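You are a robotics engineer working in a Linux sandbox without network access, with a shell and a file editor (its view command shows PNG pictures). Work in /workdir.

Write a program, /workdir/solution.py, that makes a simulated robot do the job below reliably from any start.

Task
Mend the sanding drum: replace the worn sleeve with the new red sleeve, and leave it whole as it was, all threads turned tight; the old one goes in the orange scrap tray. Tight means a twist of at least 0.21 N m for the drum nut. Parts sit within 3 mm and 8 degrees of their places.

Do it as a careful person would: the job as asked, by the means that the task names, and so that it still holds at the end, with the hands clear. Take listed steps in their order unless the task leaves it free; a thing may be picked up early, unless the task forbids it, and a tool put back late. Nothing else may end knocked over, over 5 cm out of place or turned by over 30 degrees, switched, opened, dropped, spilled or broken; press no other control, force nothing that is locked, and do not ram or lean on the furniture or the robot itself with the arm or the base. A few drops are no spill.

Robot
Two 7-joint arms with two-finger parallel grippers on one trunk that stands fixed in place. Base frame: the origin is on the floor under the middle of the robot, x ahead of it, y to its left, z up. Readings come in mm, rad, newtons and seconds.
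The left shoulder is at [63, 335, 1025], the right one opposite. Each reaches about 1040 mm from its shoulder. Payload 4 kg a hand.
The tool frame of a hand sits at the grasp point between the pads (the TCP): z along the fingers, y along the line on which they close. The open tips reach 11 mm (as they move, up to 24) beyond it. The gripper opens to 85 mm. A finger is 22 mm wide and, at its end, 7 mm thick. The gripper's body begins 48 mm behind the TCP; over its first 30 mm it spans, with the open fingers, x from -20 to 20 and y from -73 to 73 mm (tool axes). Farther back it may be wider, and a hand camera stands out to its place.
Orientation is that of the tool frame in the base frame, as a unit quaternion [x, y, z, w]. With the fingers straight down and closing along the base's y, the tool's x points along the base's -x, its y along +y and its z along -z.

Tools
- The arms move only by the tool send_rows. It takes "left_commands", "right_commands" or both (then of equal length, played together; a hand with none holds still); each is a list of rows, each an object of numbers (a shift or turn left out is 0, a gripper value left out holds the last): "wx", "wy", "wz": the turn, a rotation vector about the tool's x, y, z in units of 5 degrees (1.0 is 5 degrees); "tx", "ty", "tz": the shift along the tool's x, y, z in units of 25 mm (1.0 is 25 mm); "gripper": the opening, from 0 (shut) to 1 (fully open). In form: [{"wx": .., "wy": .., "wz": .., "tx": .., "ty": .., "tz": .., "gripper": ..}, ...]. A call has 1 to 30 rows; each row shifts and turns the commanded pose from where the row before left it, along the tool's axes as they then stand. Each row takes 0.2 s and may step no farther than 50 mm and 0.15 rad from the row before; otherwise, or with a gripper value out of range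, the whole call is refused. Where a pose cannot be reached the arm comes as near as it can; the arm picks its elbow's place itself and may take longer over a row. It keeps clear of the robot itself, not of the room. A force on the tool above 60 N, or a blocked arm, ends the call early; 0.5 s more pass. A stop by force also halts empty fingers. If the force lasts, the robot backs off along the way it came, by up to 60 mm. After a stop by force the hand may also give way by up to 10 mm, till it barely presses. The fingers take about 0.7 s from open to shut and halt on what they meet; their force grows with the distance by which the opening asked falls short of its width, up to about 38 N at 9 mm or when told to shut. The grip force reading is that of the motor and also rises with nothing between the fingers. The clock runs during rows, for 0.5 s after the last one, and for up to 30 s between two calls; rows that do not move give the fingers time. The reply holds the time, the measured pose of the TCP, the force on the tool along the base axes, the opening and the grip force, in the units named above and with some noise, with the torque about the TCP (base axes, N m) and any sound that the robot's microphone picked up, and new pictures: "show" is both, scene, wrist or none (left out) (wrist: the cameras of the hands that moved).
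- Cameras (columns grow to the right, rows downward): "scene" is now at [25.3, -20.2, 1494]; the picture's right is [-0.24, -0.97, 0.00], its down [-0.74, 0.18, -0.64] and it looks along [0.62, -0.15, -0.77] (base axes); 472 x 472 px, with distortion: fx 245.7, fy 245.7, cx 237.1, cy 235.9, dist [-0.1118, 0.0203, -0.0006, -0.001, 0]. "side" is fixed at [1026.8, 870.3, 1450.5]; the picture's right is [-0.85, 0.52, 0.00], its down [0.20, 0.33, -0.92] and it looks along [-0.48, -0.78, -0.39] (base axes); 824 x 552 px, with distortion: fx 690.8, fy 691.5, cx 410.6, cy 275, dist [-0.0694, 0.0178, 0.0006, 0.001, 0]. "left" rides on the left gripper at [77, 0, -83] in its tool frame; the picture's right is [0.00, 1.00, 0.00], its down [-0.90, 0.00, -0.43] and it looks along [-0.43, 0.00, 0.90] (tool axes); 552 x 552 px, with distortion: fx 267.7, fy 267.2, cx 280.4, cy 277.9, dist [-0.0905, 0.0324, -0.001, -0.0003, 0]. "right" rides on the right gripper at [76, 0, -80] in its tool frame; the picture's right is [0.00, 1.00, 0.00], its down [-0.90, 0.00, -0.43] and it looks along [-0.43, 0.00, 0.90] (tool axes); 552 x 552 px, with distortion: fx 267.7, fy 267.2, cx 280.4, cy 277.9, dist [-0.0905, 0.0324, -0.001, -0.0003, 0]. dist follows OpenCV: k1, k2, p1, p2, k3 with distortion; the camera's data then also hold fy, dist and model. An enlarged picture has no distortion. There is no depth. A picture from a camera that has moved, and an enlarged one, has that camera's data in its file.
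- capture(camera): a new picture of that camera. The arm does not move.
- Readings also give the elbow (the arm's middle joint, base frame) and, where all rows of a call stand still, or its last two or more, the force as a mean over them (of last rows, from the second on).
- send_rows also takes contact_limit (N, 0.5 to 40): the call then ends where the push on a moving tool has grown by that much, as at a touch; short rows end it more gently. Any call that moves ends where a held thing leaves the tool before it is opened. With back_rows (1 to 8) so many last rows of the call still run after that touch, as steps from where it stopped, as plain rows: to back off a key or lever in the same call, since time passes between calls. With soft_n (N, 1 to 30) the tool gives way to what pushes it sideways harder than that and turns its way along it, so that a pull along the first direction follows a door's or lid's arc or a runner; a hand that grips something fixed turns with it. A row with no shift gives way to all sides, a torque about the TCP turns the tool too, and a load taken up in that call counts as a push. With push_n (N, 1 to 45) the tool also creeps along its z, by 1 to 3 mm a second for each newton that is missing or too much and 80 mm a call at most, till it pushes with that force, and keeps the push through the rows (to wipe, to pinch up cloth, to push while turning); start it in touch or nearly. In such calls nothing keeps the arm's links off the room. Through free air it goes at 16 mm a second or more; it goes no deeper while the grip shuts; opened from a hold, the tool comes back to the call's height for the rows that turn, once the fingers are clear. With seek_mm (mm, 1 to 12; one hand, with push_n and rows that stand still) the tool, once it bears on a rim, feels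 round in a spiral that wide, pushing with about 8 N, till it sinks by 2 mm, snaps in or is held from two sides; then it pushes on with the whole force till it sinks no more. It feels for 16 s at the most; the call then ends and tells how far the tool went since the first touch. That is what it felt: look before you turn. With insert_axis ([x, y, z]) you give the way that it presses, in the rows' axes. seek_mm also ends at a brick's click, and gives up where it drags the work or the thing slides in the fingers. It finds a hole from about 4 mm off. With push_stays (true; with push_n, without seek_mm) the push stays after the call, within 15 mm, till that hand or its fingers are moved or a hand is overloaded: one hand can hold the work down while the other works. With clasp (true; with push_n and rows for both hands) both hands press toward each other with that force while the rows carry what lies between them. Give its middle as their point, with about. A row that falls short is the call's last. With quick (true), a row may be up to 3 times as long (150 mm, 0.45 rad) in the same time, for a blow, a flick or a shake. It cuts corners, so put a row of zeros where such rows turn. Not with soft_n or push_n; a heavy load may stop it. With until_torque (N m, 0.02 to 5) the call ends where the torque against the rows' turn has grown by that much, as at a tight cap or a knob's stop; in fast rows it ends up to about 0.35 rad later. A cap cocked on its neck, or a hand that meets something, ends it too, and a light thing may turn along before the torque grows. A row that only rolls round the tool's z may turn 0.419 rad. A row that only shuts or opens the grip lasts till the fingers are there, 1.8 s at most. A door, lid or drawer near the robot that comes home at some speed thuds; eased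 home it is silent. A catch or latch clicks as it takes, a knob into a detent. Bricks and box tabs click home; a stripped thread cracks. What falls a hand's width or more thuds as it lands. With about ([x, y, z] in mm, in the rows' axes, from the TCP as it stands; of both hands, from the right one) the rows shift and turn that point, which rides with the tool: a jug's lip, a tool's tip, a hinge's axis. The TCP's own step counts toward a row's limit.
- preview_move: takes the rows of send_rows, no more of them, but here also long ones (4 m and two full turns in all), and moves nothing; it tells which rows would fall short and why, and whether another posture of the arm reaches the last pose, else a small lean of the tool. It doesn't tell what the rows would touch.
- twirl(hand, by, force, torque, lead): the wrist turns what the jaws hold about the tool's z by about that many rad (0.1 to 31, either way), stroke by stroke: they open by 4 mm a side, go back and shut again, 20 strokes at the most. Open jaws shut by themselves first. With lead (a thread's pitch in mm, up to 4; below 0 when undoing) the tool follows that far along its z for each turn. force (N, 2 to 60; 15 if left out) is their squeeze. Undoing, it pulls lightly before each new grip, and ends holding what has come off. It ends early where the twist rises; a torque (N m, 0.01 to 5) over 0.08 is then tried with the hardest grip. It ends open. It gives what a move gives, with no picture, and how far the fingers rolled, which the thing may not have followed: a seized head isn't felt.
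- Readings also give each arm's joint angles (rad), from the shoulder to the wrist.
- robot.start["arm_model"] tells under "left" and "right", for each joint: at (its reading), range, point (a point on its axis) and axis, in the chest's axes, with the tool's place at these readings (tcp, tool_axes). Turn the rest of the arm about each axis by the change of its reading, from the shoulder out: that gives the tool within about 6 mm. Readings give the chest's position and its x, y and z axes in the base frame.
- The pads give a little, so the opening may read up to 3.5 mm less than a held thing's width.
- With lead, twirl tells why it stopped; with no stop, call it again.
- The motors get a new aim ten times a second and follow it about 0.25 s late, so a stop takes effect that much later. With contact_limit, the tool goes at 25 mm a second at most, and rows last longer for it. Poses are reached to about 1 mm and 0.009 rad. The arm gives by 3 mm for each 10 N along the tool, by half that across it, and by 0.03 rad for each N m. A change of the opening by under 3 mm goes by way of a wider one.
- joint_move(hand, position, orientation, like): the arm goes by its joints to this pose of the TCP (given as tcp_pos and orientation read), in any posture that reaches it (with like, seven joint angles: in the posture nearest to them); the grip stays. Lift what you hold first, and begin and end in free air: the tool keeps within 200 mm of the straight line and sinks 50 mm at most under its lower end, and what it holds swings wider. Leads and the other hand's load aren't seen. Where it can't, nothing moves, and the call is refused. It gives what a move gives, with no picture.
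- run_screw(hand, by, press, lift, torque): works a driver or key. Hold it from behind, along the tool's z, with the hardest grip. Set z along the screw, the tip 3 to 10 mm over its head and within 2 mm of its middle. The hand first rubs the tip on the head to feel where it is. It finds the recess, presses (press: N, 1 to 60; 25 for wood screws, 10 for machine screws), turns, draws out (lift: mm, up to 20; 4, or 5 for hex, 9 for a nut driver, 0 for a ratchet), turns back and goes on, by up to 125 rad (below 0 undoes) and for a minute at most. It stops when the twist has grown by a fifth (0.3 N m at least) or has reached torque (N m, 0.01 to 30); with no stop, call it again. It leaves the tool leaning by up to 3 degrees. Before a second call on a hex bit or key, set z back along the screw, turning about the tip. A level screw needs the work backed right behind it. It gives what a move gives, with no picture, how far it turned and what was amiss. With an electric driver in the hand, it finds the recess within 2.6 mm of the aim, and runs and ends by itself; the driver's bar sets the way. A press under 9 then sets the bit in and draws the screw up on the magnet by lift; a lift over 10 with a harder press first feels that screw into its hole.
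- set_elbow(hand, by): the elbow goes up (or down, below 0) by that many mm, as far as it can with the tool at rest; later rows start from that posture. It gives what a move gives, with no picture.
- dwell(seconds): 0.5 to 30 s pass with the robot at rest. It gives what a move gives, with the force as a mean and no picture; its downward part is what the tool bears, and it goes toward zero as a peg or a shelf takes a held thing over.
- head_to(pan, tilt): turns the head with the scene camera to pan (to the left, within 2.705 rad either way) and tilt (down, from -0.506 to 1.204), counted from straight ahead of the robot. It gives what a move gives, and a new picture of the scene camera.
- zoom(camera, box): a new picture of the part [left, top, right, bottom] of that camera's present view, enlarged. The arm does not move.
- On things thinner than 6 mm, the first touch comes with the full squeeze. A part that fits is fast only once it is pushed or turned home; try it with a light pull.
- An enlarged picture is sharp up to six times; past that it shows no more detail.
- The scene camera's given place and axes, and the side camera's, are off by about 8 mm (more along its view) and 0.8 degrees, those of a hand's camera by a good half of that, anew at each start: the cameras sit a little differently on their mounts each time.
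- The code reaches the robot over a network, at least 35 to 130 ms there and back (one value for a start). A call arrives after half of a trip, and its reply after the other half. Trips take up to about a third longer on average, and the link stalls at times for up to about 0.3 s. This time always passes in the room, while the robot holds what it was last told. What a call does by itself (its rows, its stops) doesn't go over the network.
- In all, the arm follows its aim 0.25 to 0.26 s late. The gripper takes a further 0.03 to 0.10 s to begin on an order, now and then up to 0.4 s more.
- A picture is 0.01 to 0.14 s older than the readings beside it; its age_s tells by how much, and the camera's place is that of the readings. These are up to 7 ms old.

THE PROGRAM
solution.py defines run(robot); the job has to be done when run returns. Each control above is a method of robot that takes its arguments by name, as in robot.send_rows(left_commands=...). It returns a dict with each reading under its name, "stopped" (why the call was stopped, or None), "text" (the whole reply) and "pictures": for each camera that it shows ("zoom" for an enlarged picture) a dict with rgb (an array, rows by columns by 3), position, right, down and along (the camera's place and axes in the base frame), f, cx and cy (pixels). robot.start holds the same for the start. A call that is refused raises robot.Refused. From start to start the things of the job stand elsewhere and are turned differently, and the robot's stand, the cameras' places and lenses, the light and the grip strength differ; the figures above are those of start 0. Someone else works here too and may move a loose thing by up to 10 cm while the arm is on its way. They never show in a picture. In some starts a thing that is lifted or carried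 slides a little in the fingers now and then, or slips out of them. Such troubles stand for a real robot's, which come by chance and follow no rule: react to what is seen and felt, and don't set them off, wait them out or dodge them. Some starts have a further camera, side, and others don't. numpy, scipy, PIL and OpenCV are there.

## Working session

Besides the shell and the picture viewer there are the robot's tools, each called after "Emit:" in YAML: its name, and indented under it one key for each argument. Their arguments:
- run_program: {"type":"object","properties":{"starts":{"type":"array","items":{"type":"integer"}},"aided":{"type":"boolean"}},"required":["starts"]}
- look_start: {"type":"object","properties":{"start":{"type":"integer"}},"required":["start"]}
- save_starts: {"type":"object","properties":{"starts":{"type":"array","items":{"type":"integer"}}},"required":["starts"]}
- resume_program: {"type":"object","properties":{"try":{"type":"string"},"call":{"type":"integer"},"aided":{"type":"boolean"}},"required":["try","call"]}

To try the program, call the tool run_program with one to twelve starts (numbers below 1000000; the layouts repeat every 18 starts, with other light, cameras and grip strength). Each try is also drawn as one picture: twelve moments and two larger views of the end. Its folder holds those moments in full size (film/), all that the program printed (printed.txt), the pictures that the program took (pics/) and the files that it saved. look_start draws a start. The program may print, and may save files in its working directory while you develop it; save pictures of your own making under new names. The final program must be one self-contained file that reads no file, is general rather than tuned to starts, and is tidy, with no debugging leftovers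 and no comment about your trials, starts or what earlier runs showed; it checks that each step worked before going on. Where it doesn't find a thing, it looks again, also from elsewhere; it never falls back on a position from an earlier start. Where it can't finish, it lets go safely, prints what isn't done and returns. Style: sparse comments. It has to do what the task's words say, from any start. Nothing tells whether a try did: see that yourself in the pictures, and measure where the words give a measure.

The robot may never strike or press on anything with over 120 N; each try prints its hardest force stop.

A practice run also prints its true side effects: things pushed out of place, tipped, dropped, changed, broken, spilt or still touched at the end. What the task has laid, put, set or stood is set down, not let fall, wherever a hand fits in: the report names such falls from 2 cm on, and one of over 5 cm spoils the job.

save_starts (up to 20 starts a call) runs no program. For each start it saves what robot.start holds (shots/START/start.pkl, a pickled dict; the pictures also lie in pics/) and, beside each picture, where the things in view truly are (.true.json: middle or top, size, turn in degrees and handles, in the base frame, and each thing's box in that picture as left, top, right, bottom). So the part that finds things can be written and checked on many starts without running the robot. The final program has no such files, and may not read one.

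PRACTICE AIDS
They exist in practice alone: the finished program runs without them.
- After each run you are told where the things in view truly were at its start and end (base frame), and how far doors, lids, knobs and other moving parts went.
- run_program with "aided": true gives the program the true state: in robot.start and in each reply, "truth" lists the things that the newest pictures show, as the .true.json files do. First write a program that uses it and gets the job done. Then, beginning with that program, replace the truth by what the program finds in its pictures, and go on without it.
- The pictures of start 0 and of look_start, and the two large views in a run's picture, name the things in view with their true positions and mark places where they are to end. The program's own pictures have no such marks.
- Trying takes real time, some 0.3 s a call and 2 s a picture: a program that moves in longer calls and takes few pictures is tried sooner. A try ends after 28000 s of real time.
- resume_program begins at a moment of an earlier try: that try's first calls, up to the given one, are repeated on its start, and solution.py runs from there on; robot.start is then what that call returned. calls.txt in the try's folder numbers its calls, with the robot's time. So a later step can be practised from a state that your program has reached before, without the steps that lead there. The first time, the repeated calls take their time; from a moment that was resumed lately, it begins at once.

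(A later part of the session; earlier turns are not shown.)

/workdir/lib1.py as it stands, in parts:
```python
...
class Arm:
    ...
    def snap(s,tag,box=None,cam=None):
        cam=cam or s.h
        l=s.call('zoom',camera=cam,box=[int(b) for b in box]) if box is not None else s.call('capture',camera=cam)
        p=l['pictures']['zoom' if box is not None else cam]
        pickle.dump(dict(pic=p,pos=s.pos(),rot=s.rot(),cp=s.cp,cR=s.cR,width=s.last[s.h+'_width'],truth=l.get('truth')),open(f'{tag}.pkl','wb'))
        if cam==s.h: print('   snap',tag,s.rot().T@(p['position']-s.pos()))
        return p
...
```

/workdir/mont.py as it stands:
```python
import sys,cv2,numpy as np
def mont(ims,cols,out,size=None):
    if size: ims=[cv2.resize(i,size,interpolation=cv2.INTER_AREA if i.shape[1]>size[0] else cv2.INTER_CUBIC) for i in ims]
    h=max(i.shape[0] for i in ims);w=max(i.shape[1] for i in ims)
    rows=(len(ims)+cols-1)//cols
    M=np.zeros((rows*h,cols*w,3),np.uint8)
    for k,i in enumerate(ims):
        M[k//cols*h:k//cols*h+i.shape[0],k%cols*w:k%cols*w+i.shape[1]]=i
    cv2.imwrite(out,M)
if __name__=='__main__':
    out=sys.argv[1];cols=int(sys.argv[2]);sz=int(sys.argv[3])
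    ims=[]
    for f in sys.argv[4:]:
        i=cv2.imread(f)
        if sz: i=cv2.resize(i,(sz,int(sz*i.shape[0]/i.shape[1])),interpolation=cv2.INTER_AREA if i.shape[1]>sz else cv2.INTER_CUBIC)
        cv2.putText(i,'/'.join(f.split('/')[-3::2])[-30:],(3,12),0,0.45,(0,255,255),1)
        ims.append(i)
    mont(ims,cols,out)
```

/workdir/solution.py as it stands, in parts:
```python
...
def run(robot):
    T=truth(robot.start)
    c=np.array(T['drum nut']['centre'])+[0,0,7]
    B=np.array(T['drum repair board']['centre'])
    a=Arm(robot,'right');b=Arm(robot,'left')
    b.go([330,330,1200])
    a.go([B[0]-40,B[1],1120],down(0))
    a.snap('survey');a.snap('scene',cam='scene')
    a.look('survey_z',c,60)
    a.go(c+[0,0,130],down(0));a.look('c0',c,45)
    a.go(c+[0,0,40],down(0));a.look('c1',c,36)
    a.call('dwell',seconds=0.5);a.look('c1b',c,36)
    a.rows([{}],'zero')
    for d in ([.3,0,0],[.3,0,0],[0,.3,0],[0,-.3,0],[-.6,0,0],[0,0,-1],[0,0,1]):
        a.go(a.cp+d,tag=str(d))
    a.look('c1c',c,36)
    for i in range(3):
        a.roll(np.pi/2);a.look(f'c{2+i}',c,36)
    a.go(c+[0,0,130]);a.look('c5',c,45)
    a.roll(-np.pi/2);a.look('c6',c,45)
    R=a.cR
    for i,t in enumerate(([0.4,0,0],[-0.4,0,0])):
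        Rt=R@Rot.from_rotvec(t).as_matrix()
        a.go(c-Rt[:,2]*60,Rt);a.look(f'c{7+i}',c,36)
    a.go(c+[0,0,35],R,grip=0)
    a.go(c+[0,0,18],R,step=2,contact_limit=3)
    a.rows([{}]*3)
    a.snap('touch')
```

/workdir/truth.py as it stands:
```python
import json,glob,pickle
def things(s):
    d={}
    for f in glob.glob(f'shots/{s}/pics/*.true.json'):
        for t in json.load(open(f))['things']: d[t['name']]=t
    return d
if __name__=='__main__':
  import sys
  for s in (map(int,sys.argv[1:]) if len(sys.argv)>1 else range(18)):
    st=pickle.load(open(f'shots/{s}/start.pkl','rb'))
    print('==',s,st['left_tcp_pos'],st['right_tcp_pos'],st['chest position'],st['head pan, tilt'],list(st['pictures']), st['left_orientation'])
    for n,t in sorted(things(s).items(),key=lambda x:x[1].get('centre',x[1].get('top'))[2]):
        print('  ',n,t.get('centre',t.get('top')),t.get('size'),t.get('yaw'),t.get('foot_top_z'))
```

View /workdir/v/a.png

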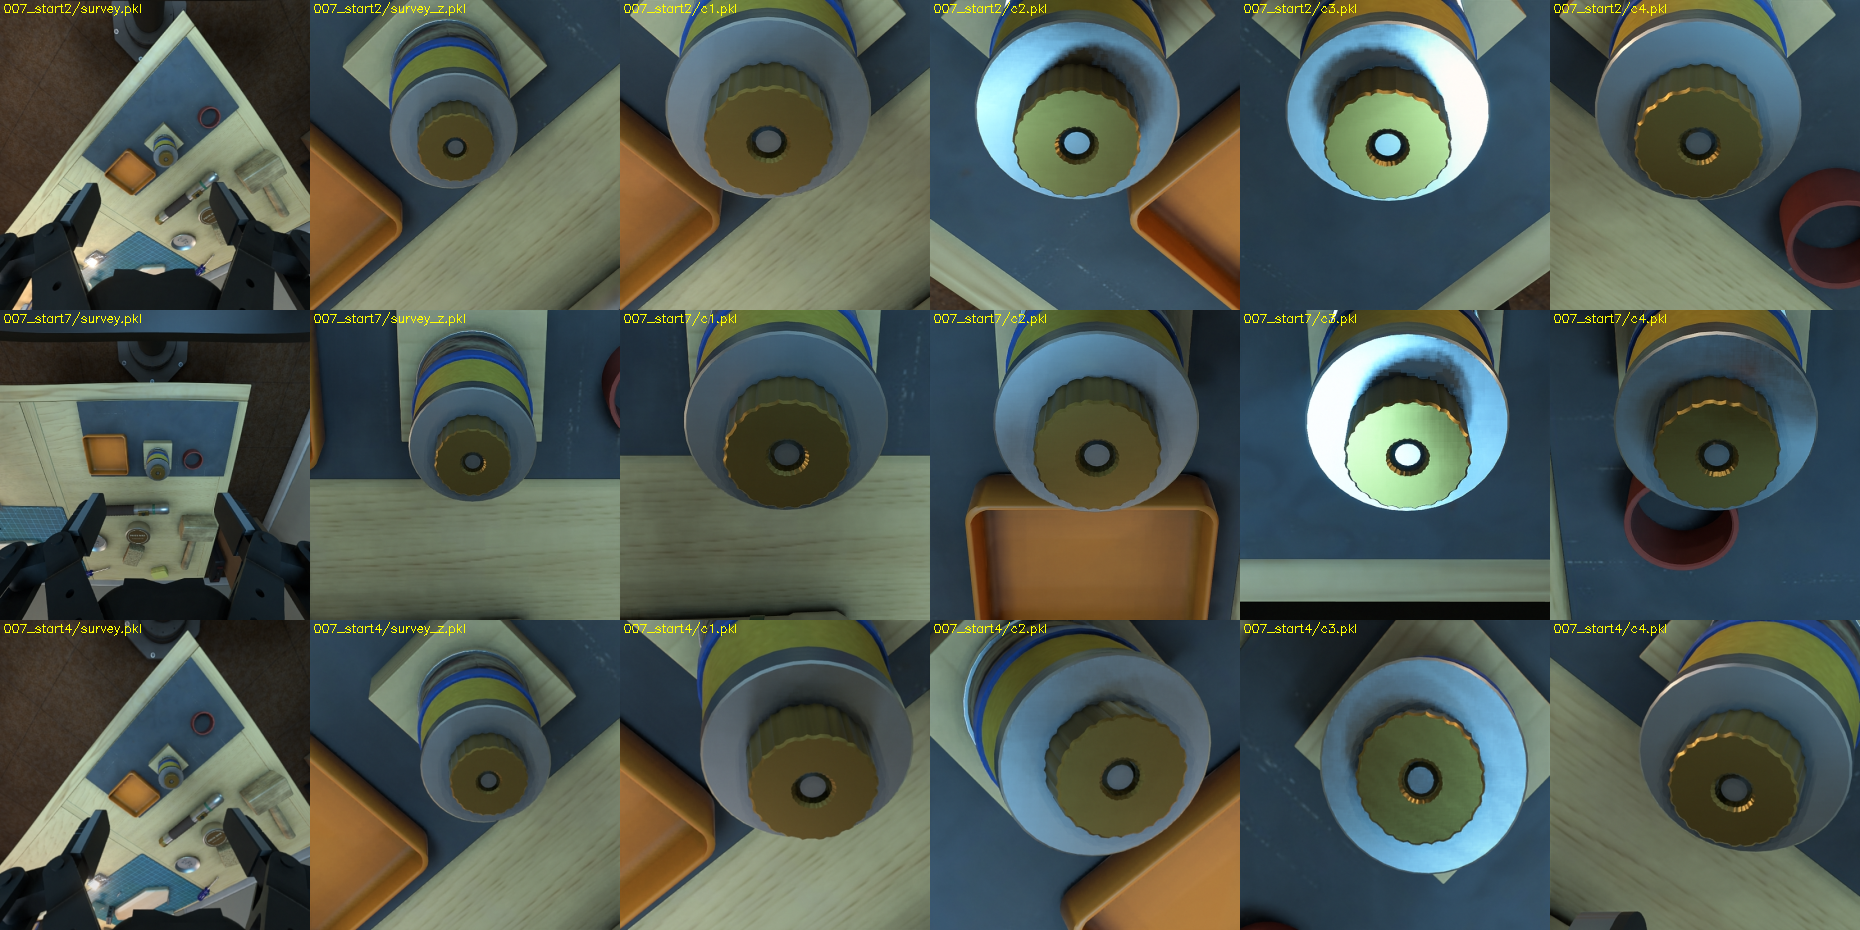

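```bash
cd /workdir; mkdir -p src; cat > src/a_vision.py <<'E'
"""Replace the worn sleeve of the sanding drum with the new red one."""
from dataclasses import dataclass

import cv2
import numpy as np
from scipy.optimize import least_squares
from scipy.spatial.transform import Rotation

UP = np.array([0.0, 0.0, 1.0])


def turn(vector):
    return Rotation.from_rotvec(vector).as_matrix()


def unit(vector):
    return vector / max(np.linalg.norm(vector), 1e-9)


def at(point, z):
    return np.array([point[0], point[1], z], float)


def gap(a, b):
    return float(np.hypot(a[0] - b[0], a[1] - b[1]))


class View:
    """A picture with its camera; mount corrects the camera's given place and axes."""

    def __init__(self, picture, mount=np.zeros(6), bias=np.zeros(3)):
        self.rgb = picture["rgb"]
        self.given_axes = np.column_stack([picture[k] for k in ("right", "down", "along")])
        self.given_place = np.asarray(picture["position"], float) - bias
        self.place = self.given_place + self.given_axes @ mount[:3]
        self.axes = self.given_axes @ turn(mount[3:])
        self.f = np.array([picture["f"], picture.get("fy", picture["f"])])
        self.middle = np.array([picture["cx"], picture["cy"]])
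        self.dist = np.asarray(picture.get("dist", np.zeros(5)), float)
        self.tone = cv2.GaussianBlur(np.sqrt(self.rgb.astype(np.float32) + 4), (0, 0), 0.8)

    def pixel(self, points):
        q = (np.asarray(points) - self.place) @ self.axes
        depth = np.maximum(q[..., 2], 1e-3)
        x, y = q[..., 0] / depth, q[..., 1] / depth
        r2 = np.minimum(x * x + y * y, 4.0)
        k1, k2, p1, p2, k3 = self.dist
        k = 1 + r2 * (k1 + r2 * (k2 + r2 * k3))
        x, y = (x * k + 2 * p1 * x * y + p2 * (r2 + 2 * x * x),
                y * k + 2 * p2 * x * y + p1 * (r2 + 2 * y * y))
        return np.stack([x, y], -1) * self.f + self.middle

    def ray(self, pixel):
        raw = (np.asarray(pixel, float) - self.middle) / self.f
        x, y = cv2.undistortPoints(raw.reshape(1, 1, 2), np.eye(3), self.dist).ravel()
        return unit(self.axes @ [x, y, 1.0])

    def on_level(self, ray, z):
        return self.place + ray * (z - self.place[2]) / ray[2]

    def scale(self, point):
        return self.f[0] / ((point - self.place) @ self.axes[:, 2])

    def sample(self, image, pixels):
        pixels = np.clip(pixels, -9, 9999).astype(np.float32)
        return cv2.remap(image, pixels[..., 0], pixels[..., 1], cv2.INTER_LINEAR,
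                         borderMode=cv2.BORDER_REPLICATE)

    def shows(self, pixels):
        return np.all((pixels > 2) & (pixels < np.array(self.rgb.shape[1::-1]) - 3), axis=-1)


def level_grid(centre, half, step):
    ticks = np.arange(-round(half / step), round(half / step) + 1) * step
    x, y = np.meshgrid(ticks, ticks, indexing="ij")
    return np.stack([x, y, 0 * x], -1) + centre


def rim_points(rims, top, axis, eye, jaws=None):
    """Points on the visible arcs of coaxial rims (radius, height, arc), and their outward ways."""
    near = unit((eye - top) - axis * ((eye - top) @ axis) + 1e-6)
    across = np.cross(axis, near)
    points, outward = [], []
    for radius, height, arc in rims:
        count = int(np.clip(radius * arc / 45, 28, 96))
        angles = np.radians(arc) * ((np.arange(count) + 0.5) * 2 / count - 1)
        ways = np.outer(np.cos(angles), near) + np.outer(np.sin(angles), across)
        if jaws is not None and radius > 10:
            ways = ways[np.abs(ways @ jaws) * radius < max(r[0] for r in rims) - 1.8]
        points.append(top + axis * height + ways * radius)
        outward.append(ways)
    return np.concatenate(points), np.concatenate(outward)


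def spot_rims(view, rims, guess, half, count=1):
    """The level places within half of guess where the rims match the edges best."""
    step = max(0.3, 1.0 / view.scale(guess), half / 220)
    margin = max(r[0] for r in rims) * 1.15 + max(abs(r[1]) for r in rims) + 3
    grid = level_grid(guess, half + margin, step)
    pixels = view.pixel(grid)
    flat = cv2.GaussianBlur(view.sample(view.tone, pixels), (0, 0), 0.9)
    gx, gy = np.gradient(flat, axis=(0, 1))
    xx, xy, yy = (gx * gx).sum(-1), (gx * gy).sum(-1), (gy * gy).sum(-1)
    weight = view.shows(pixels) / (xx + yy + 0.012)
    along, slant = ((xx - yy) * weight).astype(np.float32), (2 * xy * weight).astype(np.float32)

    points, outward = rim_points(rims, guess, UP, view.place)
    shrink = (view.place[2] - guess[2]) / (view.place[2] - points[:, 2:])
    offsets = (view.place + (points - view.place) * shrink - guess)[:, :2]
    n = int(margin / step)
    cells = tuple(np.clip(np.round(offsets / step).astype(int) + n, 0, 2 * n).T)
    score = 0
    for field, value in ((along, outward[:, 0] ** 2 - outward[:, 1] ** 2),
                         (slant, 2 * outward[:, 0] * outward[:, 1])):
        kernel = np.zeros((2 * n + 1, 2 * n + 1), np.float32)
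        np.add.at(kernel, cells, value / len(points))
        score = score + cv2.filter2D(field, -1, kernel, borderType=cv2.BORDER_CONSTANT)
    score[np.abs(grid - guess).max(-1) > half] = -1
    found = []
    for _ in range(count):
        cell = np.unravel_index(score.argmax(), score.shape)
        found.append((float(score[cell]), grid[cell]))
        cv2.circle(score, (int(cell[1]), int(cell[0])), int(6 / step) + 1, -1, -1)
    return found


@dataclass
class Fit:
    top: np.ndarray
    axis: np.ndarray
    match: float


def edges_near(view, points, outward, window):
    """The nearest strong edge across each rim point: its pixel, direction and weight."""
    pixels = view.pixel(points)
    tangent = view.pixel(points + 0.1 * outward[1]) - pixels
    tangent /= np.linalg.norm(tangent, axis=1, keepdims=True) + 1e-9
    normal = tangent[:, ::-1] * [1, -1]
    steps = np.arange(-np.ceil(window) - 2, np.ceil(window) + 2.1, 0.5)
    line = pixels[:, None] + steps[None, :, None] * normal[:, None]
    profile = sum(view.sample(view.tone, line + s * tangent[:, None]) for s in (-1.5, 0, 1.5)) / 3
    slope = np.linalg.norm(profile[:, 3:] - profile[:, :-3], axis=-1) / 1.5
    steps = steps[:-3] + 0.75
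    left, mid, right = slope[:, :-2], slope[:, 1:-1], slope[:, 2:]
    merit = np.sqrt(mid) * (mid >= left) * (mid >= right) * np.exp(-(steps[1:-1] / window) ** 2)
    best = (np.arange(len(points)), merit.argmax(1))
    bend = np.minimum(left[best] - 2 * mid[best] + right[best], -1e-6)
    shift = steps[1:-1][best[1]] + np.clip(0.25 * (left[best] - right[best]) / bend, -0.5, 0.5)
    weight = mid[best] ** 2 / (mid[best] ** 2 + 0.07 ** 2) * (merit[best] > 0) * view.shows(pixels)
    return pixels + shift[:, None] * normal, normal, weight


def fit_rims(view, rims, top, axis=UP, free="xy", jaws=None, windows=(1.6, 1.0, 0.6, 0.5)):
    """Refine a part's pose on its edges. free: "xy", "xyz", or "all" with the tilt too."""
    count = {"xy": 2, "xyz": 3, "all": 5}[free]
    scale = view.scale(top)
    for window in windows:
        points, outward = rim_points(rims, top, axis, view.place, jaws)
        pixels, normal, weight = edges_near(view, points, (outward, np.cross(axis, outward)),
                                            max(window * scale, 1.2))
        side = unit(np.cross(axis, [0.31, 0.52, 0.8]))

        def change(v):
            v = np.r_[v, np.zeros(5 - count)]
            return v[:3], turn((v[3] * side + v[4] * np.cross(axis, side)) / 25)

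        def miss(v):
            shift, lean = change(v)
            moved = view.pixel((points - top) @ lean.T + top + shift)
            return ((moved - pixels) * normal).sum(1) / scale

        solved = least_squares(lambda v: np.r_[miss(v) * weight, 0.02 * v], np.zeros(count),
                               loss="cauchy", f_scale=max(window / 3, 0.4 / scale), max_nfev=12).x
        close = np.abs(miss(solved)) < max(0.45, 0.9 / scale)
        shift, lean = change(solved)
        top, axis = top + shift, lean @ axis
    return Fit(top, axis, float(np.mean(close * weight)))
E
cat > t1.py <<'E'
import pickle,sys,time
exec(open('src/a_vision.py').read())
np.set_printoptions(precision=2,suppress=True,linewidth=200)
def draw(v,rims,fit,jaws=None,size=460):
    k=size/v.rgb.shape[1]
    im=cv2.resize(v.rgb[...,::-1],None,fx=k,fy=k,interpolation=cv2.INTER_AREA if k<1 else cv2.INTER_CUBIC).copy()
    P,_=rim_points(rims,fit.top,fit.axis,v.place,jaws)
    for p in v.pixel(P): cv2.circle(im,tuple(np.round(((p+.5)*k-.5)*16).astype(int)),10,(255,0,255),-1,cv2.LINE_AA,4)
    return im
from mont import mont
if __name__=='__main__':
  NUT=[(14.6,-0.3,180),(5.0,0,180),(2.9,-2,180)]
  TOP=NUT+[(25.8,-14.3,130)]
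  ims=[]
  for s,C in ((2,[512.5,60.1,931]),(7,[455,30,931]),(4,[654,-10.6,931])):
    C=np.array(C,float);obs=[]
    for t in 'survey_z c0 c1 c1b c1c c2 c3 c4 c5 c6 c7 c8'.split():
        d=pickle.load(open(f'runs/007_start{s}/{t}.pkl','rb'));v=View(d['pic'])
        t0=time.time()
        sc,p=max((spot_rims(v,TOP,v.on_level(unit(C-v.place),931+dz),12)[0] for dz in (-8,-4,0,4,8)),key=lambda x:x[0])
        f=fit_rims(v,TOP,p,free='xyz')
        g=fit_rims(v,NUT,f.top,free='xy',windows=(.6,.5))
        h=fit_rims(v,NUT[2:],f.top,free='xy',windows=(.6,.5))
        print(s,t,round(sc,2),f.top-C,round(f.match,2),g.top-f.top,h.top-f.top,round(time.time()-t0,2))
        obs.append((v,g.top,d))
        if t in('c1','c3','c5','c7'): ims.append(draw(v,TOP,f))
    def res(x):
        o=[]
        for v,p,d in obs:
            q=v.given_axes.T@(p-v.given_place)
            m=turn(x[3:6]).T@(v.given_axes.T@(x[6:9]-v.given_place)-x[:3])
            u=unit(q);e=m-q;r=e@u
            o+=list((e-r*u)/0.15)+[r/(0.007*np.linalg.norm(q))]
        return np.r_[o,x[:3]/5,x[3:6]/.01]
    r=least_squares(res,np.r_[np.zeros(6),C],x_scale=[1,1,1,.01,.01,.01,1,1,1])
    print('mount',r.x[:3],np.degrees(r.x[3:6]),'C',r.x[6:]-C)
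    e=r.fun[:-6].reshape(-1,4);print('lat',np.linalg.norm(e[:,:3],axis=1)*.15,'range%',e[:,3]*.7)
  mont(ims,4,'v/a.png')
E
python3 t1.py
```

```text
2 survey_z 0.91 [-4.28 -4.64  5.71] 0.96 [-0.02  0.13  0.  ] [0.35 0.15 0.  ] 0.66
2 c0 0.91 [-3.64 -4.02  4.99] 0.98 [0.02 0.12 0.  ] [0.21 0.1  0.  ] 0.56
2 c1 0.89 [-3.86 -3.03  4.43] 0.97 [0.06 0.1  0.  ] [0.4 0.1 0. ] 0.58
2 c1b 0.89 [-3.85 -2.98  4.45] 0.96 [0.07 0.11 0.  ] [0.39 0.1  0.  ] 0.58
2 c1c 0.9 [-3.85 -2.84  4.54] 0.97 [0.07 0.11 0.  ] [0.41 0.11 0.  ] 0.81
2 c2 0.93 [-2.05  1.68  2.43] 1.0 [0.03 0.02 0.  ] [-0.01 -0.12  0.  ] 0.63
2 c3 0.93 [2.08 1.41 2.01] 0.99 [-0.07 -0.07  0.  ] [-0.19 -0.1   0.  ] 0.6
2 c4 0.87 [ 1.98 -4.53  4.24] 0.96 [-0.1   0.13  0.  ] [-0.1   0.53  0.  ] 0.65
2 c5 0.89 [ 3.32 -3.57  2.61] 0.94 [-0.17 -0.11  0.  ] [-0.21 -0.05  0.  ] 0.89
2 c6 0.95 [2.13 2.47 0.65] 0.98 [-0.04 -0.09  0.  ] [-0.09 -0.15  0.  ] 0.87
2 c7 0.88 [2.36 1.17 2.49] 0.99 [-0.1  -0.03  0.  ] [-0.22  0.05  0.  ] 0.88
2 c8 0.94 [2.32 1.95 1.12] 0.99 [-0.04 -0.11  0.  ] [-0.14 -0.18  0.  ] 0.67
mount [0.88 1.8  3.62] [0.03 0.53 0.44] C [-0.03 -0.78  0.91]
lat [0.09 0.04 0.09 0.04 0.11 0.09 0.15 0.13 0.13 0.04 0.13 0.08] range% [ 0.9   0.73  0.84  0.85  0.91 -0.86 -1.26  0.67 -0.38 -1.31 -1.25 -1.05]
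7 survey_z 0.87 [-2.9   2.32  5.17] 0.98 [0.14 0.02 0.  ] [0.39 0.03 0.  ] 0.52
7 c0 0.87 [-2.39  2.44  4.35] 0.98 [0.03 0.06 0.  ] [0.2  0.02 0.  ] 0.56
7 c1 0.85 [-2.73  2.77  3.97] 0.99 [0.2  0.05 0.  ] [0.4  0.04 0.  ] 0.59
7 c1b 0.85 [-2.67  2.7   3.81] 0.98 [0.24 0.04 0.  ] [0.45 0.04 0.  ] 0.63
7 c1c 0.86 [-2.82  2.89  3.69] 0.98 [0.21 0.01 0.  ] [0.41 0.05 0.  ] 0.58
7 c2 0.89 [2.72 2.03 1.78] 0.98 [-0.06  0.04  0.  ] [-0.06 -0.09  0.  ] 0.66
7 c3 0.91 [ 1.6  -1.66  1.37] 1.0 [-0.04 -0.02  0.  ] [-0.21 -0.02  0.  ] 0.61
7 c4 0.87 [-1.8  -2.5   3.76] 0.99 [-0.02  0.12  0.  ] [-0.05  0.4   0.  ] 0.62
7 c5 0.93 [-1.56 -0.64 -0.33] 1.0 [0.03 0.06 0.  ] [-0.05  0.09  0.  ] 0.65
7 c6 0.94 [ 1.1  -2.13 -0.39] 1.0 [-0.02  0.02  0.  ] [-0.1  -0.02  0.  ] 0.59
7 c7 0.94 [ 1.21 -1.53 -0.08] 1.0 [-0.04  0.08  0.  ] [-0.18  0.14  0.  ] 0.76
7 c8 0.91 [ 1.58 -0.84  2.21] 1.0 [-0.02  0.01  0.  ] [-0.21 -0.04  0.  ] 0.74
mount [-2.54  1.1   3.01] [ 0.09  0.13 -0.08] C [0.3  0.5  0.34]
lat [0.08 0.14 0.13 0.07 0.26 0.16 0.05 0.12 0.33 0.5  0.29 0.28] range% [ 0.87  0.81  1.06  0.91  0.9  -0.75 -1.1   0.94 -1.38 -1.46 -1.43 -0.87]
4 survey_z 0.85 [-2.64  6.2  12.46] 0.95 [0.1  0.07 0.  ] [0.33 0.11 0.  ] 0.65
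4 c0 0.86 [-2.5   6.22 12.4 ] 0.94 [0.1  0.07 0.  ] [0.3 0.1 0. ] 0.87
4 c1 0.82 [-3.34  6.5  11.24] 0.92 [0.03 0.07 0.  ] [0.56 0.15 0.  ] 0.83
4 c1b 0.82 [-3.39  6.44 11.52] 0.93 [0.03 0.07 0.  ] [0.54 0.15 0.  ] 0.72
4 c1c 0.82 [-3.42  6.43 11.55] 0.93 [0.02 0.07 0.  ] [0.54 0.15 0.  ] 0.7
4 c2 0.89 [ 5.5   2.42 10.87] 0.95 [ 0.15 -0.04  0.  ] [ 0.34 -0.24  0.  ] 0.8
4 c3 0.91 [ 1.03 -6.21  9.71] 1.0 [-0.05 -0.07  0.  ] [-0.13 -0.05  0.  ] 0.82
4 c4 0.84 [-7.66 -2.11 11.1 ] 0.97 [0.09 0.14 0.  ] [0.21 0.36 0.  ] 0.75
4 c5 0.86 [-7.62 -1.54 12.01] 0.99 [0.04 0.04 0.  ] [0.1  0.18 0.  ] 0.85
4 c6 0.93 [ 0.01 -5.67  6.12] 1.0 [-0.05  0.05  0.  ] [ 0.21 -0.04  0.  ] 0.81
4 c7 0.87 [ 0.95 -8.62  4.65] 0.98 [-0.09 -0.06  0.  ] [-0.02 -0.09  0.  ] 0.92
4 c8 0.94 [ 0.04 -3.76  8.34] 1.0 [ 0.09 -0.05  0.  ] [ 0.2  -0.04  0.  ] 0.72
mount [-5.92 -1.11 10.07] [ 0.56 -0.18  0.75] C [-0.54 -0.42 -0.11]
lat [0.13 0.24 0.16 0.06 0.06 0.32 0.08 0.07 0.27 0.21 0.14 0.3 ] range% [ 0.67  0.67  0.46  0.59  0.61  0.57 -0.01  0.42  0.67 -1.4  -1.17 -1.43]
```

```bash
cd /workdir; cat > src/a_vision.py <<'E'
"""Replace the worn sleeve of the sanding drum with the new red one.

Lengths are in mm, in the base frame. A part's place is the middle of its top face.
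"""
from dataclasses import dataclass

import cv2
import numpy as np
from scipy.optimize import least_squares
from scipy.spatial.transform import Rotation

UP = np.array([0.0, 0.0, 1.0])


@dataclass(frozen=True)
class Part:
    name: str
    width: float
    height: float
    depth: float  # of the finger tips under its top
    seat: float  # of its foot over the board, on the drum
    entry: float  # over the board, where its bore meets the arbor
    rims: tuple  # radius, height, half of the visible arc in degrees (below 0: the far side)
    hues: tuple = None


# Heights over the board.
TABLE, TRAY_FLOOR, TRAY_RIM, BLOCK, CORE, STUD, DRUM = -11.0, 4.0, 28.0, 30.0, 98.0, 119.2, 121.0
TRAY_SIDE, BLOCK_RADIUS, PITCH, THREAD = 110.0, 51.0, 1.25, 7.4
TIGHT = 0.21

SLEEVE_RIMS = ((25.3, 0, 180), (22.6, 0, 180), (25.5, -25.7, 50))
NUT = Part("drum nut", 30, 14, 11.3, 107, STUD, ((14.6, -0.3, 180), (5.0, 0, 180)), (20, 130))
PLATE = Part("pressure plate", 52, 8, 6.5, 99, STUD, ((25.8, -0.3, 180), (5.0, 0, 180)))
YELLOW = Part("yellow sleeve", 51, 26, 11, 73, CORE, SLEEVE_RIMS, (33, 90))
RING = Part("parting ring", 54, 8, 6.8, 65, CORE, ((26.8, 0, 180), (22.7, 0, 180)), (205, 250))
WORN = Part("worn sleeve", 51, 26, 11, 39, CORE, SLEEVE_RIMS)
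RED = Part("red sleeve", 51, 26, 11, 39, CORE, SLEEVE_RIMS, (-35, 20))
NUT_ON_DRUM = NUT.rims + ((2.9, -1.7, 180),)
DRUM_TOP = NUT_ON_DRUM + ((25.8, -14.3, 130),)
STUD_TIP = ((2.9, 0, 180), (3.9, -1.0, -80))


class Trouble(Exception):
    """A step did not work."""


class Dropped(Trouble):
    """The part has left the fingers."""


def turn(vector):
    return Rotation.from_rotvec(vector).as_matrix()


def unit(vector):
    return vector / max(np.linalg.norm(vector), 1e-9)


def at(point, z):
    return np.array([point[0], point[1], z], float)


def gap(a, b):
    return float(np.hypot(a[0] - b[0], a[1] - b[1]))


def circle(centre, radius, count=24):
    angles = np.arange(count) * 2 * np.pi / count
    return centre + radius * np.stack([np.cos(angles), np.sin(angles), 0 * angles], -1)


class View:
    """A picture with its camera; mount and bias correct the camera's given place and axes."""

    def __init__(self, picture, mount=np.zeros(6), bias=np.zeros(3)):
        self.picture, self.rgb = picture, picture["rgb"]
        axes = np.column_stack([picture[k] for k in ("right", "down", "along")])
        self.place = np.asarray(picture["position"], float) - bias + axes @ mount[:3]
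        self.axes = axes @ turn(mount[3:])
        self.f = np.array([picture["f"], picture.get("fy", picture["f"])])
        self.middle = np.array([picture["cx"], picture["cy"]])
        self.dist = np.asarray(picture.get("dist", np.zeros(5)), float)
        self.tone = cv2.GaussianBlur(np.sqrt(self.rgb.astype(np.float32) + 4), (0, 0), 0.8)
        self.hidden = np.zeros(self.rgb.shape[:2], np.float32)

    def pixel(self, points):
        q = (np.asarray(points) - self.place) @ self.axes
        depth = np.maximum(q[..., 2], 1e-3)
        x, y = q[..., 0] / depth, q[..., 1] / depth
        r2 = np.minimum(x * x + y * y, 4.0)
        k1, k2, p1, p2, k3 = self.dist
        k = 1 + r2 * (k1 + r2 * (k2 + r2 * k3))
        x, y = (x * k + 2 * p1 * x * y + p2 * (r2 + 2 * x * x),
                y * k + 2 * p2 * x * y + p1 * (r2 + 2 * y * y))
        return np.stack([x, y], -1) * self.f + self.middle

    def ray(self, pixel):
        raw = (np.asarray(pixel, float) - self.middle) / self.f
        x, y = cv2.undistortPoints(raw.reshape(1, 1, 2), np.eye(3), self.dist).ravel()
        return unit(self.axes @ [x, y, 1.0])

    def on_level(self, point, z):
        """Where the line of sight through point meets the level z."""
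        return self.place + (point - self.place) * (z - self.place[2]) / (point[2] - self.place[2])

    def scale(self, point):
        return self.f[0] / max((point - self.place) @ self.axes[:, 2], 20.0)

    def sample(self, image, pixels):
        pixels = np.clip(pixels, -9, 9999).astype(np.float32)
        if pixels.ndim == 2:
            return self.sample(image, pixels[None])[0]
        return cv2.remap(image, pixels[..., 0], pixels[..., 1], cv2.INTER_LINEAR,
                         borderMode=cv2.BORDER_REPLICATE)

    def hide(self, points):
        hull = cv2.convexHull(np.clip(self.pixel(points), -9999, 9999).astype(np.int32))
        cv2.fillConvexPoly(self.hidden, hull, 1.0)

    def shows(self, pixels):
        inside = np.all((pixels > 2) & (pixels < np.array(self.rgb.shape[1::-1]) - 3), axis=-1)
        return inside & (self.sample(self.hidden, pixels) < 0.5)

    def colours(self, points):
        return self.sample(self.rgb, self.pixel(points))


def hsv(rgb):
    flat = cv2.cvtColor(np.float32(rgb).reshape(-1, 1, 3) / 255, cv2.COLOR_RGB2HSV)
    return np.moveaxis(flat.reshape(np.shape(rgb)), -1, 0)


def has_hue(rgb, hues, saturation=0.35):
    h, s, _ = hsv(rgb)
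    return ((h - hues[0]) % 360 <= hues[1] - hues[0]) & (s > saturation)


def is_orange(rgb):
    return has_hue(rgb, (12, 45), 0.55) & (np.max(rgb, -1) > 55)


def level_grid(centre, half, step):
    ticks = np.arange(-round(half / step), round(half / step) + 1) * step
    x, y = np.meshgrid(ticks, ticks, indexing="ij")
    return np.stack([x, y, 0 * x], -1) + centre


def rim_points(rims, top, axis, eye, jaws=None):
    """Points on the visible arcs of coaxial rims, and their outward directions."""
    near = unit((eye - top) - axis * ((eye - top) @ axis) + 1e-6)
    across = np.cross(axis, near)
    points, outward = [], []
    for radius, height, arc in rims:
        count = int(np.clip(radius * abs(arc) / 45, abs(arc) / 6, 96))
        angles = np.radians(arc) * ((np.arange(count) + 0.5) * 2 / count - 1) + np.pi * (arc < 0)
        ways = np.outer(np.cos(angles), near) + np.outer(np.sin(angles), across)
        if jaws is not None:
            ways = ways[np.abs(ways @ jaws) * radius < rims[0][0] - 1.2]
        points.append(top + axis * height + ways * radius)
        outward.append(ways)
    return np.concatenate(points), np.concatenate(outward)


def spot_rims(view, rims, guess, half, count=1):
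    """The places on guess's level, up to half away, where the rims match the edges best."""
    step = max(0.3, 1.0 / view.scale(guess), half / 260)
    margin = max(r[0] for r in rims) * 1.15 + max(abs(r[1]) for r in rims) + 3
    grid = level_grid(guess, half + margin, step)
    pixels = view.pixel(grid)
    flat = cv2.GaussianBlur(view.sample(view.tone, pixels), (0, 0), 0.9)
    gx, gy = np.gradient(flat, axis=(0, 1))
    xx, xy, yy = (gx * gx).sum(-1), (gx * gy).sum(-1), (gy * gy).sum(-1)
    weight = view.shows(pixels) / (xx + yy + 0.012)

    points, outward = rim_points(rims, guess, UP, view.place)
    shrink = (view.place[2] - guess[2]) / (view.place[2] - points[:, 2:])
    offsets = (view.place + (points - view.place) * shrink - guess)[:, :2]
    n = int(margin / step)
    cells = tuple(np.clip(np.round(offsets / step).astype(int) + n, 0, 2 * n).T)
    score = 0
    for field, value in ((xx - yy, outward[:, 0] ** 2 - outward[:, 1] ** 2),
                         (2 * xy, 2 * outward[:, 0] * outward[:, 1])):
        kernel = np.zeros((2 * n + 1, 2 * n + 1), np.float32)
        np.add.at(kernel, cells, value / len(points))
        score = score + cv2.filter2D(np.float32(field * weight), -1, kernel,
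                                     borderType=cv2.BORDER_CONSTANT)
    score[np.abs(grid - guess).max(-1) > half] = -1
    found = []
    for _ in range(count):
        cell = np.unravel_index(score.argmax(), score.shape)
        found.append((float(score[cell]), grid[cell].copy()))
        cv2.circle(score, (int(cell[1]), int(cell[0])), int(6 / step) + 1, -1, -1)
    return found


def best(candidates):
    return max(candidates, key=lambda candidate: candidate[0])


@dataclass
class Fit:
    top: np.ndarray
    axis: np.ndarray
    match: float


def edges_near(view, points, tangents, window):
    """The nearest strong edge across each rim point: its pixel, direction and weight."""
    pixels = view.pixel(points)
    tangent = view.pixel(points + 0.1 * tangents) - pixels
    tangent /= np.linalg.norm(tangent, axis=1, keepdims=True) + 1e-9
    normal = tangent[:, ::-1] * [1, -1]
    steps = np.arange(-np.ceil(window) - 2, np.ceil(window) + 2.1, 0.5)
    line = pixels[:, None] + steps[None, :, None] * normal[:, None]
    profile = sum(view.sample(view.tone, line + s * tangent[:, None]) for s in (-1.5, 0, 1.5)) / 3
    slope = np.linalg.norm(profile[:, 3:] - profile[:, :-3], axis=-1) / 1.5
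    steps = steps[1:-4] + 0.75
    left, mid, right = slope[:, :-2], slope[:, 1:-1], slope[:, 2:]
    merit = np.sqrt(mid) * (mid >= left) * (mid >= right) * np.exp(-(steps / window) ** 2)
    peak = (np.arange(len(points)), merit.argmax(1))
    bend = np.minimum(left[peak] - 2 * mid[peak] + right[peak], -1e-6)
    shift = steps[peak[1]] + np.clip(0.25 * (left[peak] - right[peak]) / bend, -0.5, 0.5)
    weight = mid[peak] ** 2 / (mid[peak] ** 2 + 0.005) * (merit[peak] > 0) * view.shows(pixels)
    return pixels + shift[:, None] * normal, normal, weight


def fit_rims(view, rims, top, axis=UP, free=2, jaws=None, windows=(1.6, 1.0, 0.6, 0.5)):
    """Refine a part's pose on its edges. free: 2 (level place), 3 (height too), 5 (tilt too)."""
    scale = view.scale(top)
    for window in windows:
        points, outward = rim_points(rims, top, axis, view.place, jaws)
        pixels, normal, weight = edges_near(view, points, np.cross(axis, outward),
                                            max(window * scale, 1.2))
        side = unit(np.cross(axis, [0.31, 0.52, 0.8]))

        def change(v):
            v = np.r_[v, np.zeros(5 - free)]
            return v[:3], turn((v[3] * side + v[4] * np.cross(axis, side)) / 25)

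        def miss(v):
            shift, lean = change(v)
            moved = view.pixel((points - top) @ lean.T + top + shift)
            return ((moved - pixels) * normal).sum(1) / scale

        solved = least_squares(lambda v: np.r_[miss(v) * weight, 0.02 * v], np.zeros(free),
                               loss="cauchy", f_scale=max(window / 3, 0.4 / scale), max_nfev=12).x
        close = np.abs(miss(solved)) < max(0.45, 0.9 / scale)
        shift, lean = change(solved)
        top, axis = top + shift, lean @ axis
    return Fit(top, axis, float(np.mean(close * weight)))


def looks_like(view, part, top):
    face = view.colours(circle(top, (part.rims[0][0] + part.rims[1][0]) / 2))
    if part is NUT:
        return np.mean(has_hue(face, part.hues, 0.1) | (face.min(-1) > 215)) > 0.5
    if part.hues:
        return np.mean(has_hue(face, part.hues, 0.55 if part is RING else 0.25)) > 0.5
    return all(np.mean(has_hue(face, other.hues, 0.6)) < 0.5 for other in (YELLOW, RING, RED))


def spot_drum(view):
    """The top of the whole drum in a wide view, told by its rims and its coloured bands."""
    found = []
    ahead = view.place + view.ray(view.middle - [0, 60])
    for drop in np.geomspace(130, 520, 30):
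        middle = view.on_level(ahead, view.place[2] - drop)
        for score, top in spot_rims(view, DRUM_TOP, middle, drop, 3):
            bands = [np.mean(has_hue(view.colours(rim_points(
                [(part.width / 2, part.seat + part.height / 2 - DRUM, 45)], top, UP, view.place)[0]),
                part.hues, 0.4)) for part in (YELLOW, RING)]
            if score > 0.4 and bands[0] > 0.4:
                found.append((score + 0.1 * sum(bands), top))
    return best(found)[1] if found else None


def spot_tray_afar(view):
    """The tray's rough place in a distant view; its range follows from its size."""
    mask = is_orange(view.rgb) & has_hue(view.rgb, (18, 42), 0.62) & (view.rgb.max(-1) > 80)
    mask = cv2.morphologyEx(np.uint8(mask), cv2.MORPH_CLOSE, np.ones((3, 3)))
    count, labels, stats, middles = cv2.connectedComponentsWithStats(mask)
    found = []
    for i in range(1, count):
        ray, area = view.ray(middles[i]), stats[i, cv2.CC_STAT_AREA]
        face = TRAY_SIDE * (TRAY_SIDE * abs(ray[2]) + 0.6 * TRAY_RIM * np.hypot(*ray[:2]))
        place = view.place + ray * view.f[0] * np.sqrt(face / area / (ray @ view.axes[:, 2]) ** 2)
        if 200 < place[0] < 1000 and abs(place[1]) < 700 and 500 < place[2] < 1050:
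            around = cv2.dilate(np.uint8(labels == i), np.ones((13, 13))) > 0
            found.append((np.mean(has_hue(view.rgb[around], (185, 235), 0.2)), place))
    return best(found)[1] if found and best(found)[0] > 0.03 else None


def square(centre, side, angle, count=9):
    edge = np.array([[side / 2, t, 0] for t in np.linspace(-side / 2, side / 2, count)[1:]])
    return centre + np.concatenate([edge @ turn(UP * (angle + k * np.pi / 2)).T for k in range(4)])


def spot_tray(view, guess, half):
    """The middle of the tray's rim and its turn, or None if too little of it shows."""
    step = 2.0
    grid = level_grid(guess, half + TRAY_SIDE, step)
    pixels = view.pixel(grid)
    orange = is_orange(view.sample(view.rgb, pixels))
    votes = np.float32(view.shows(pixels) * np.where(orange, 1, -1))
    cells = level_grid(np.zeros(3), 0.85 * TRAY_SIDE, step)
    found = []
    for angle in np.radians(np.arange(0, 90, 5)):
        out = np.abs(cells @ turn(UP * angle)).max(-1) - TRAY_SIDE / 2
        kernel = 1.0 * ((out > -18) & (out < 0)) - 0.8 * ((out > 1) & (out < 12))
        score = cv2.filter2D(votes, -1, np.float32(kernel / np.abs(kernel).sum()))
        cell = np.unravel_index(score.argmax(), score.shape)
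        found.append((score[cell], grid[cell].copy(), angle))
    score, middle, angle = best(found)
    return (middle, angle) if score > 0.6 else None


def bare_board(view, drum):
    """Points on the board's level, and how far around each of them the bare board shows."""
    step = 2.0
    grid = level_grid(drum, 230, step)
    pixels = view.pixel(grid)
    rgb = cv2.GaussianBlur(np.float32(view.sample(view.rgb, pixels)), (0, 0), 1.0)
    bluish = view.shows(pixels) & has_hue(rgb, (180, 245), 0.15)
    if not bluish.any():
        return grid, np.zeros(bluish.shape)
    tint = np.log((rgb[..., 1:] + 4) / (rgb[..., :1] + 4))
    usual = np.median(tint[bluish], axis=0)
    bare = np.uint8(bluish & (np.abs(tint - usual) < [0.25, 0.42]).all(-1))
    bare = np.pad(cv2.morphologyEx(bare, cv2.MORPH_CLOSE, np.ones((2, 2))), 1)
    return grid, step * cv2.distanceTransform(bare, cv2.DIST_L2, 5)[1:-1, 1:-1]
E
cat > src/b_arm.py <<'E'


def tip_reach(width):
    """How far the finger tips stand beyond the TCP at this opening."""
    return np.sqrt(57.5 ** 2 - (width / 2 - 5.5) ** 2) - 33.3


def hand_axes(yaw, lean=np.zeros(3)):
    return turn(lean) @ turn(UP * yaw) @ np.diag([-1.0, 1.0, -1.0])


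def hand_boxes(width):
    """The hand as boxes: from x, to x, half span in y, height of the underside over the TCP."""
    return ((-12, 12, width / 2 + 8, -tip_reach(width) - 3), (-18, 18, width / 2 + 20, -2),
            (-21, 21, width / 2 + 32, 14), (-46, 46, 50, 74), (40, 104, 26, 58))


class Arm:
    """One arm, with its commanded pose kept as place, yaw and lean."""

    def __init__(self, robot, side):
        self.robot, self.side, self.reply = robot, side, robot.start
        model = robot.start["arm_model"][side]
        joints, tcp = np.array(model["point"]), np.array(model["tcp"])
        self.shoulder = robot.start["chest position"] + joints[1] @ robot.start["chest axes"]
        self.span = np.linalg.norm(np.diff(joints[1::2], axis=0), axis=1).sum() - 9
        self.length = np.linalg.norm(tcp - joints[5])
        self.wrist_sign = -np.sign(np.dot(model["axis"][6], tcp - joints[6]))
        self.wrist_limit = model["range"][6][1]
        self.yaw, self.shut = 0.0, False
        self.take_over()

    def read(self, name):
        return np.array(self.reply[f"{self.side}_{name}"], float)

    @property
    def place(self):
        return self.read("tcp_pos")

    @property
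    def axes(self):
        return Rotation.from_quat(self.read("orientation")).as_matrix()

    def measured_turn(self):
        z = self.axes[:, 2]
        lean = unit(np.cross(-UP, z)) * np.arctan2(np.hypot(*z[:2]), -z[2])
        y = turn(-lean) @ self.axes[:, 1]
        return self.yaw + (np.arctan2(-y[0], y[1]) - self.yaw + np.pi) % (2 * np.pi) - np.pi, lean

    def take_over(self):
        self.aim, (self.yaw, self.lean) = self.place, self.measured_turn()

    def yaw_range(self, margin):
        middle = self.yaw - self.wrist_sign * self.read("joint angles")[6]
        return middle - self.wrist_limit + margin, middle + self.wrist_limit - margin

    def stretch(self, point, lean=np.zeros(3)):
        """How far the wrist would lie beyond the arm's reach."""
        wrist = point + turn(lean) @ UP * self.length
        return np.linalg.norm(wrist - self.shoulder, axis=-1) - self.span

    def lean_to_reach(self, point):
        way = unit(np.cross(at(point - self.shoulder, 0), UP))
        leans = (way * angle for angle in np.arange(0, 0.7, 0.005))
        return next((lean for lean in leans if self.stretch(point, lean) <= 0), way * 0.7)

    def send(self, rows, **options):
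        self.reply = self.robot.send_rows(**{f"{self.side}_commands": rows}, **options)
        return self.reply["stopped"]

    def go(self, point, yaw=None, lean=None, step=35, spin=0.14, pivot=np.zeros(3), width=None,
           rest=0, **options):
        """Move the TCP to point, turning about pivot (tool frame). Tells why it stopped early."""
        point = np.array(point, float)
        yaw = self.yaw if yaw is None else yaw
        lean = self.lean_to_reach(point) if lean is None else lean
        start, yaw0, lean0 = self.aim, self.yaw, self.lean
        angle = abs(yaw - yaw0) + np.linalg.norm(lean - lean0)
        count = int(max(1, np.ceil(np.linalg.norm(point - start) / step), np.ceil(angle / spin)))
        ends = start + hand_axes(yaw0, lean0) @ pivot, point + hand_axes(yaw, lean) @ pivot
        poses = []
        for t in np.linspace(0, 1, count + 1):
            turns = yaw0 + t * (yaw - yaw0), lean0 + t * (lean - lean0)
            poses.append((ends[0] + t * (ends[1] - ends[0]) - hand_axes(*turns) @ pivot, *turns))
        rows = [self.row(a, b, width) for a, b in zip(poses, poses[1:])] + [{}] * rest
        for first in range(0, len(rows), 30):
            stopped = self.send(rows[first:first + 30], **options)
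            self.aim, self.yaw, self.lean = poses[min(first + 30, count)]
            if stopped:
                self.catch_up(poses[first:first + 31] or poses[-1:])
                return stopped
        off = Rotation.from_matrix(self.axes.T @ hand_axes(yaw, lean)).magnitude()
        if np.linalg.norm(self.place - point) > 6 or off > 0.04:
            self.take_over()
            return "fell short"
        return None

    def row(self, a, b, width):
        axes = hand_axes(*a[1:])
        shift = axes.T @ (b[0] - a[0]) / 25
        spin = Rotation.from_matrix(axes.T @ hand_axes(*b[1:])).as_rotvec(degrees=True) / 5
        row = dict(zip(("tx", "ty", "tz", "wx", "wy", "wz"), np.round([*shift, *spin], 6).tolist()))
        if width is not None:
            row["gripper"], self.shut = float(np.clip(width / 85, 0, 1)), False
        return row

    def catch_up(self, poses):
        """After a stop the commanded pose lies on the path, as far along as the tool got."""
        path = np.array([np.r_[place, yaw, lean] for place, yaw, lean in poses])
        ticks = np.linspace(0, len(path) - 1, 2000)
        path = np.stack([np.interp(ticks, np.arange(len(path)), c) for c in path.T], -1)
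        self.yaw = path[0, 3]
        yaw, _ = self.measured_turn()
        turned = (path[:, 3] - yaw + np.pi) % (2 * np.pi) - np.pi
        off = np.linalg.norm(path[:, :3] - self.place, axis=1) + 100 * np.abs(turned)
        pose = path[off.argmin()]
        self.aim, self.yaw, self.lean = pose[:3], pose[3], pose[4:]
        if off.min() > 5:
            self.take_over()

    def shift(self, by, **options):
        return self.go(self.aim + by, lean=self.lean, **options)

    def roll(self, yaw, rise=0.0, spin=0.41, **options):
        return self.go(self.aim + turn(self.lean) @ UP * rise, yaw, self.lean, spin=spin, **options)

    def fingers(self, width):
        self.shut = width == 0
        self.send([{"gripper": float(np.clip(width / 85, 0, 1))}])
        for _ in range(3):
            before = self.read("width")
            if self.read("grip_force") > 15 if self.shut else abs(before - width) < 3:
                break
            self.send([{}])

    def home_in(self, point, tolerance, tries=3, **options):
        """Work off the arm's own error by its readings."""
        for _ in range(tries):
            error = point - self.place
            if np.linalg.norm(error) < tolerance or np.linalg.norm(error) > 8:
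                break
            self.shift(error, **options)

    def holds(self, part):
        return abs(self.read("width") - part.width + 1) < 4 and self.read("grip_force") > 8


class Eye:
    """The hand's camera, calibrated on the drum."""

    def __init__(self, arm):
        self.arm, self.mount, self.bias = arm, np.zeros(6), np.zeros(3)
        self.first = arm.robot.start["pictures"][arm.side]
        given = View(self.first)
        self.offset = arm.axes.T @ (given.place - arm.place)
        self.turned = arm.axes.T @ given.axes
        self.sightings = []

    def view(self, picture, held=None):
        view = View(picture, self.mount, self.bias)
        given = View(picture, bias=self.bias)
        view.hand_axes = given.axes @ self.turned.T
        view.hand_place = given.place - view.hand_axes @ self.offset
        width = float(self.arm.read("width"))
        outlines = [[(x, y, z) for x in (-21, 21) for y in (-76, 76) for z in (-42, -75)]]
        for sign in (-1, 1):
            outlines.append([(x, sign * (width / 2 + y), z) for x in (-12, 12)
                             for y, z in ((1, tip_reach(width) + 1), (9, tip_reach(width) + 1), (1, -20))]
                            + [(x, sign * y, -42) for x in (-21, 21) for y in (10, width / 2 + 38)][1::2])
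        if held is not None:
            outlines.append(np.concatenate([circle(UP * (tip_reach(width) - held.depth + z),
                                                   held.width / 2 + 4) for z in (-2, held.height + 6)]))
        for outline in outlines:
            view.hide(view.hand_place + np.array(outline) @ view.hand_axes.T)
        return view

    def wide(self, held=None):
        return self.view(self.arm.robot.capture(camera=self.arm.side)["pictures"][self.arm.side], held)

    def close(self, point, half):
        axes = self.arm.axes @ self.turned
        whole = View(dict(self.first, position=self.arm.place + self.arm.axes @ self.offset,
                          right=axes[:, 0], down=axes[:, 1], along=axes[:, 2]), self.mount)
        size = np.array(whole.rgb.shape[1::-1])
        half = np.clip(half * whole.scale(point), size[0] / 12, size.min() / 2 - 1)
        middle = np.clip(whole.pixel(point), half, size - half)
        box = [int(round(v)) for v in (*(middle - half), *(middle + half))]
        return self.view(self.arm.robot.zoom(camera=self.arm.side, box=box)["pictures"]["zoom"])

    def note(self, view, point):
        self.sightings.append((View(view.picture), view.axes.T @ (point - view.place),
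                               self.arm.place, self.arm.axes))

    def calibrate(self, point, height=None):
        """Solve for the mount and for the one point seen in all sightings; also gives the misfit."""
        rows = [np.hstack([axes, np.eye(3)]) for *_, axes in self.sightings] + [0.2 * np.eye(6)[3:]]
        gaps = [given.place - place for given, _, place, _ in self.sightings] + [np.zeros(3)]
        solved = np.linalg.lstsq(np.vstack(rows), np.concatenate(gaps), rcond=None)[0]
        self.offset, self.bias = solved[:3], solved[3:]
        self.turned = Rotation.from_matrix(
            [axes.T @ given.axes for given, *_, axes in self.sightings]).mean().as_matrix()

        def misses(v):
            out = []
            for given, seen, *_ in self.sightings:
                miss = turn(-v[3:6]) @ (given.axes.T @ (v[6:] - given.place + self.bias) - v[:3]) - seen
                along = miss @ unit(seen)
                out += [*(miss - along * unit(seen)) / 0.2, along / (0.012 * np.linalg.norm(seen))]
            return np.r_[out, v[:3] / 5, v[3:6] / 0.009, 0 if height is None else (v[8] - height) / 0.2]

        result = least_squares(misses, np.r_[self.mount, point], loss="soft_l1", f_scale=1.5,
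                               x_scale=[1, 1, 1, 0.01, 0.01, 0.01, 1, 1, 1])
        self.mount = result.x[:6]
        return result.x[6:], 0.2 * np.linalg.norm(result.fun[:-7].reshape(-1, 4)[:, :3], axis=1)
E
cat > t2.py <<'E'
import pickle,sys,time,glob,json
exec(open('src/a_vision.py').read())
from truth import things
np.set_printoptions(precision=0,suppress=True,linewidth=200)
E=[]
for f in sorted(glob.glob('shots/*/start.pkl'),key=lambda f:int(f.split('/')[1])):
    s=int(f.split('/')[1]);st=pickle.load(open(f,'rb'));T=things(s)
    p=spot_tray_afar(View(st['pictures']['scene']))
    o=[s,None if p is None else p-T['scrap']['top']]
    if len(sys.argv)>1:
      for h in ('left','right'):
        t=time.time();d=spot_drum(View(st['pictures'][h]))
        o.append(None if d is None else d-T['drum nut']['centre']-UP*7)
      o.append(round(time.time()-t,1))
    print(*o,end=' | ' if len(sys.argv)==1 else '\n')
E
python3 t2.py 1
```

```text
0 [ 284.  -18. -259.] None None 5.9
1 None None [ 32.  10. -32.] 5.8
2 [ 151.  -28. -175.] [  6.  -5. -10.] [  3.   6. -16.] 5.9
3 [ 96. -33. -75.] [  8.  -9. -10.] [ 4.  7. -5.] 6.0
4 [ 48. -12. -25.] None [ 59.  44. -66.] 6.7
5 [ 124.  -44. -105.] [ 1. -1. -9.] [ 13.   7. -17.] 8.4
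6 [ 51.   2. -35.] None [ 12.   4. -26.] 8.6
7 [ 48. -13. -56.] [ 17. -10. -34.] [ 1.  6. -7.] 8.1
8 [ 109.    6. -114.] [  6. -10. -13.] [ 15.  18. -30.] 7.9
9 [ 60. -21.   1.] None [ 21.   6. -32.] 7.1
10 [ 49. -19. -24.] None [ 74.  34. -97.] 7.3
11 [ 21.  -8. -49.] [  2. -13. -19.] [ 12.  11. -36.] 7.2
12 None [ 16. -12. -27.] [  8.  13. -19.] 7.2
13 [ 16. -23. -33.] [  7. -13. -26.] [ 12.   9. -21.] 6.5
14 [25. -9. -8.] [-0. -3. -5.] [  6.   9. -24.] 6.8
15 [ 277.  -75. -278.] [ 11. -10. -19.] [ 12.  14. -24.] 6.8
16 [ 144.  -45. -173.] [  8.  -7. -20.] [  9.  -2. -12.] 8.3
17 [ 148.  -36. -157.] None [ 19.  11. -18.] 8.3
```

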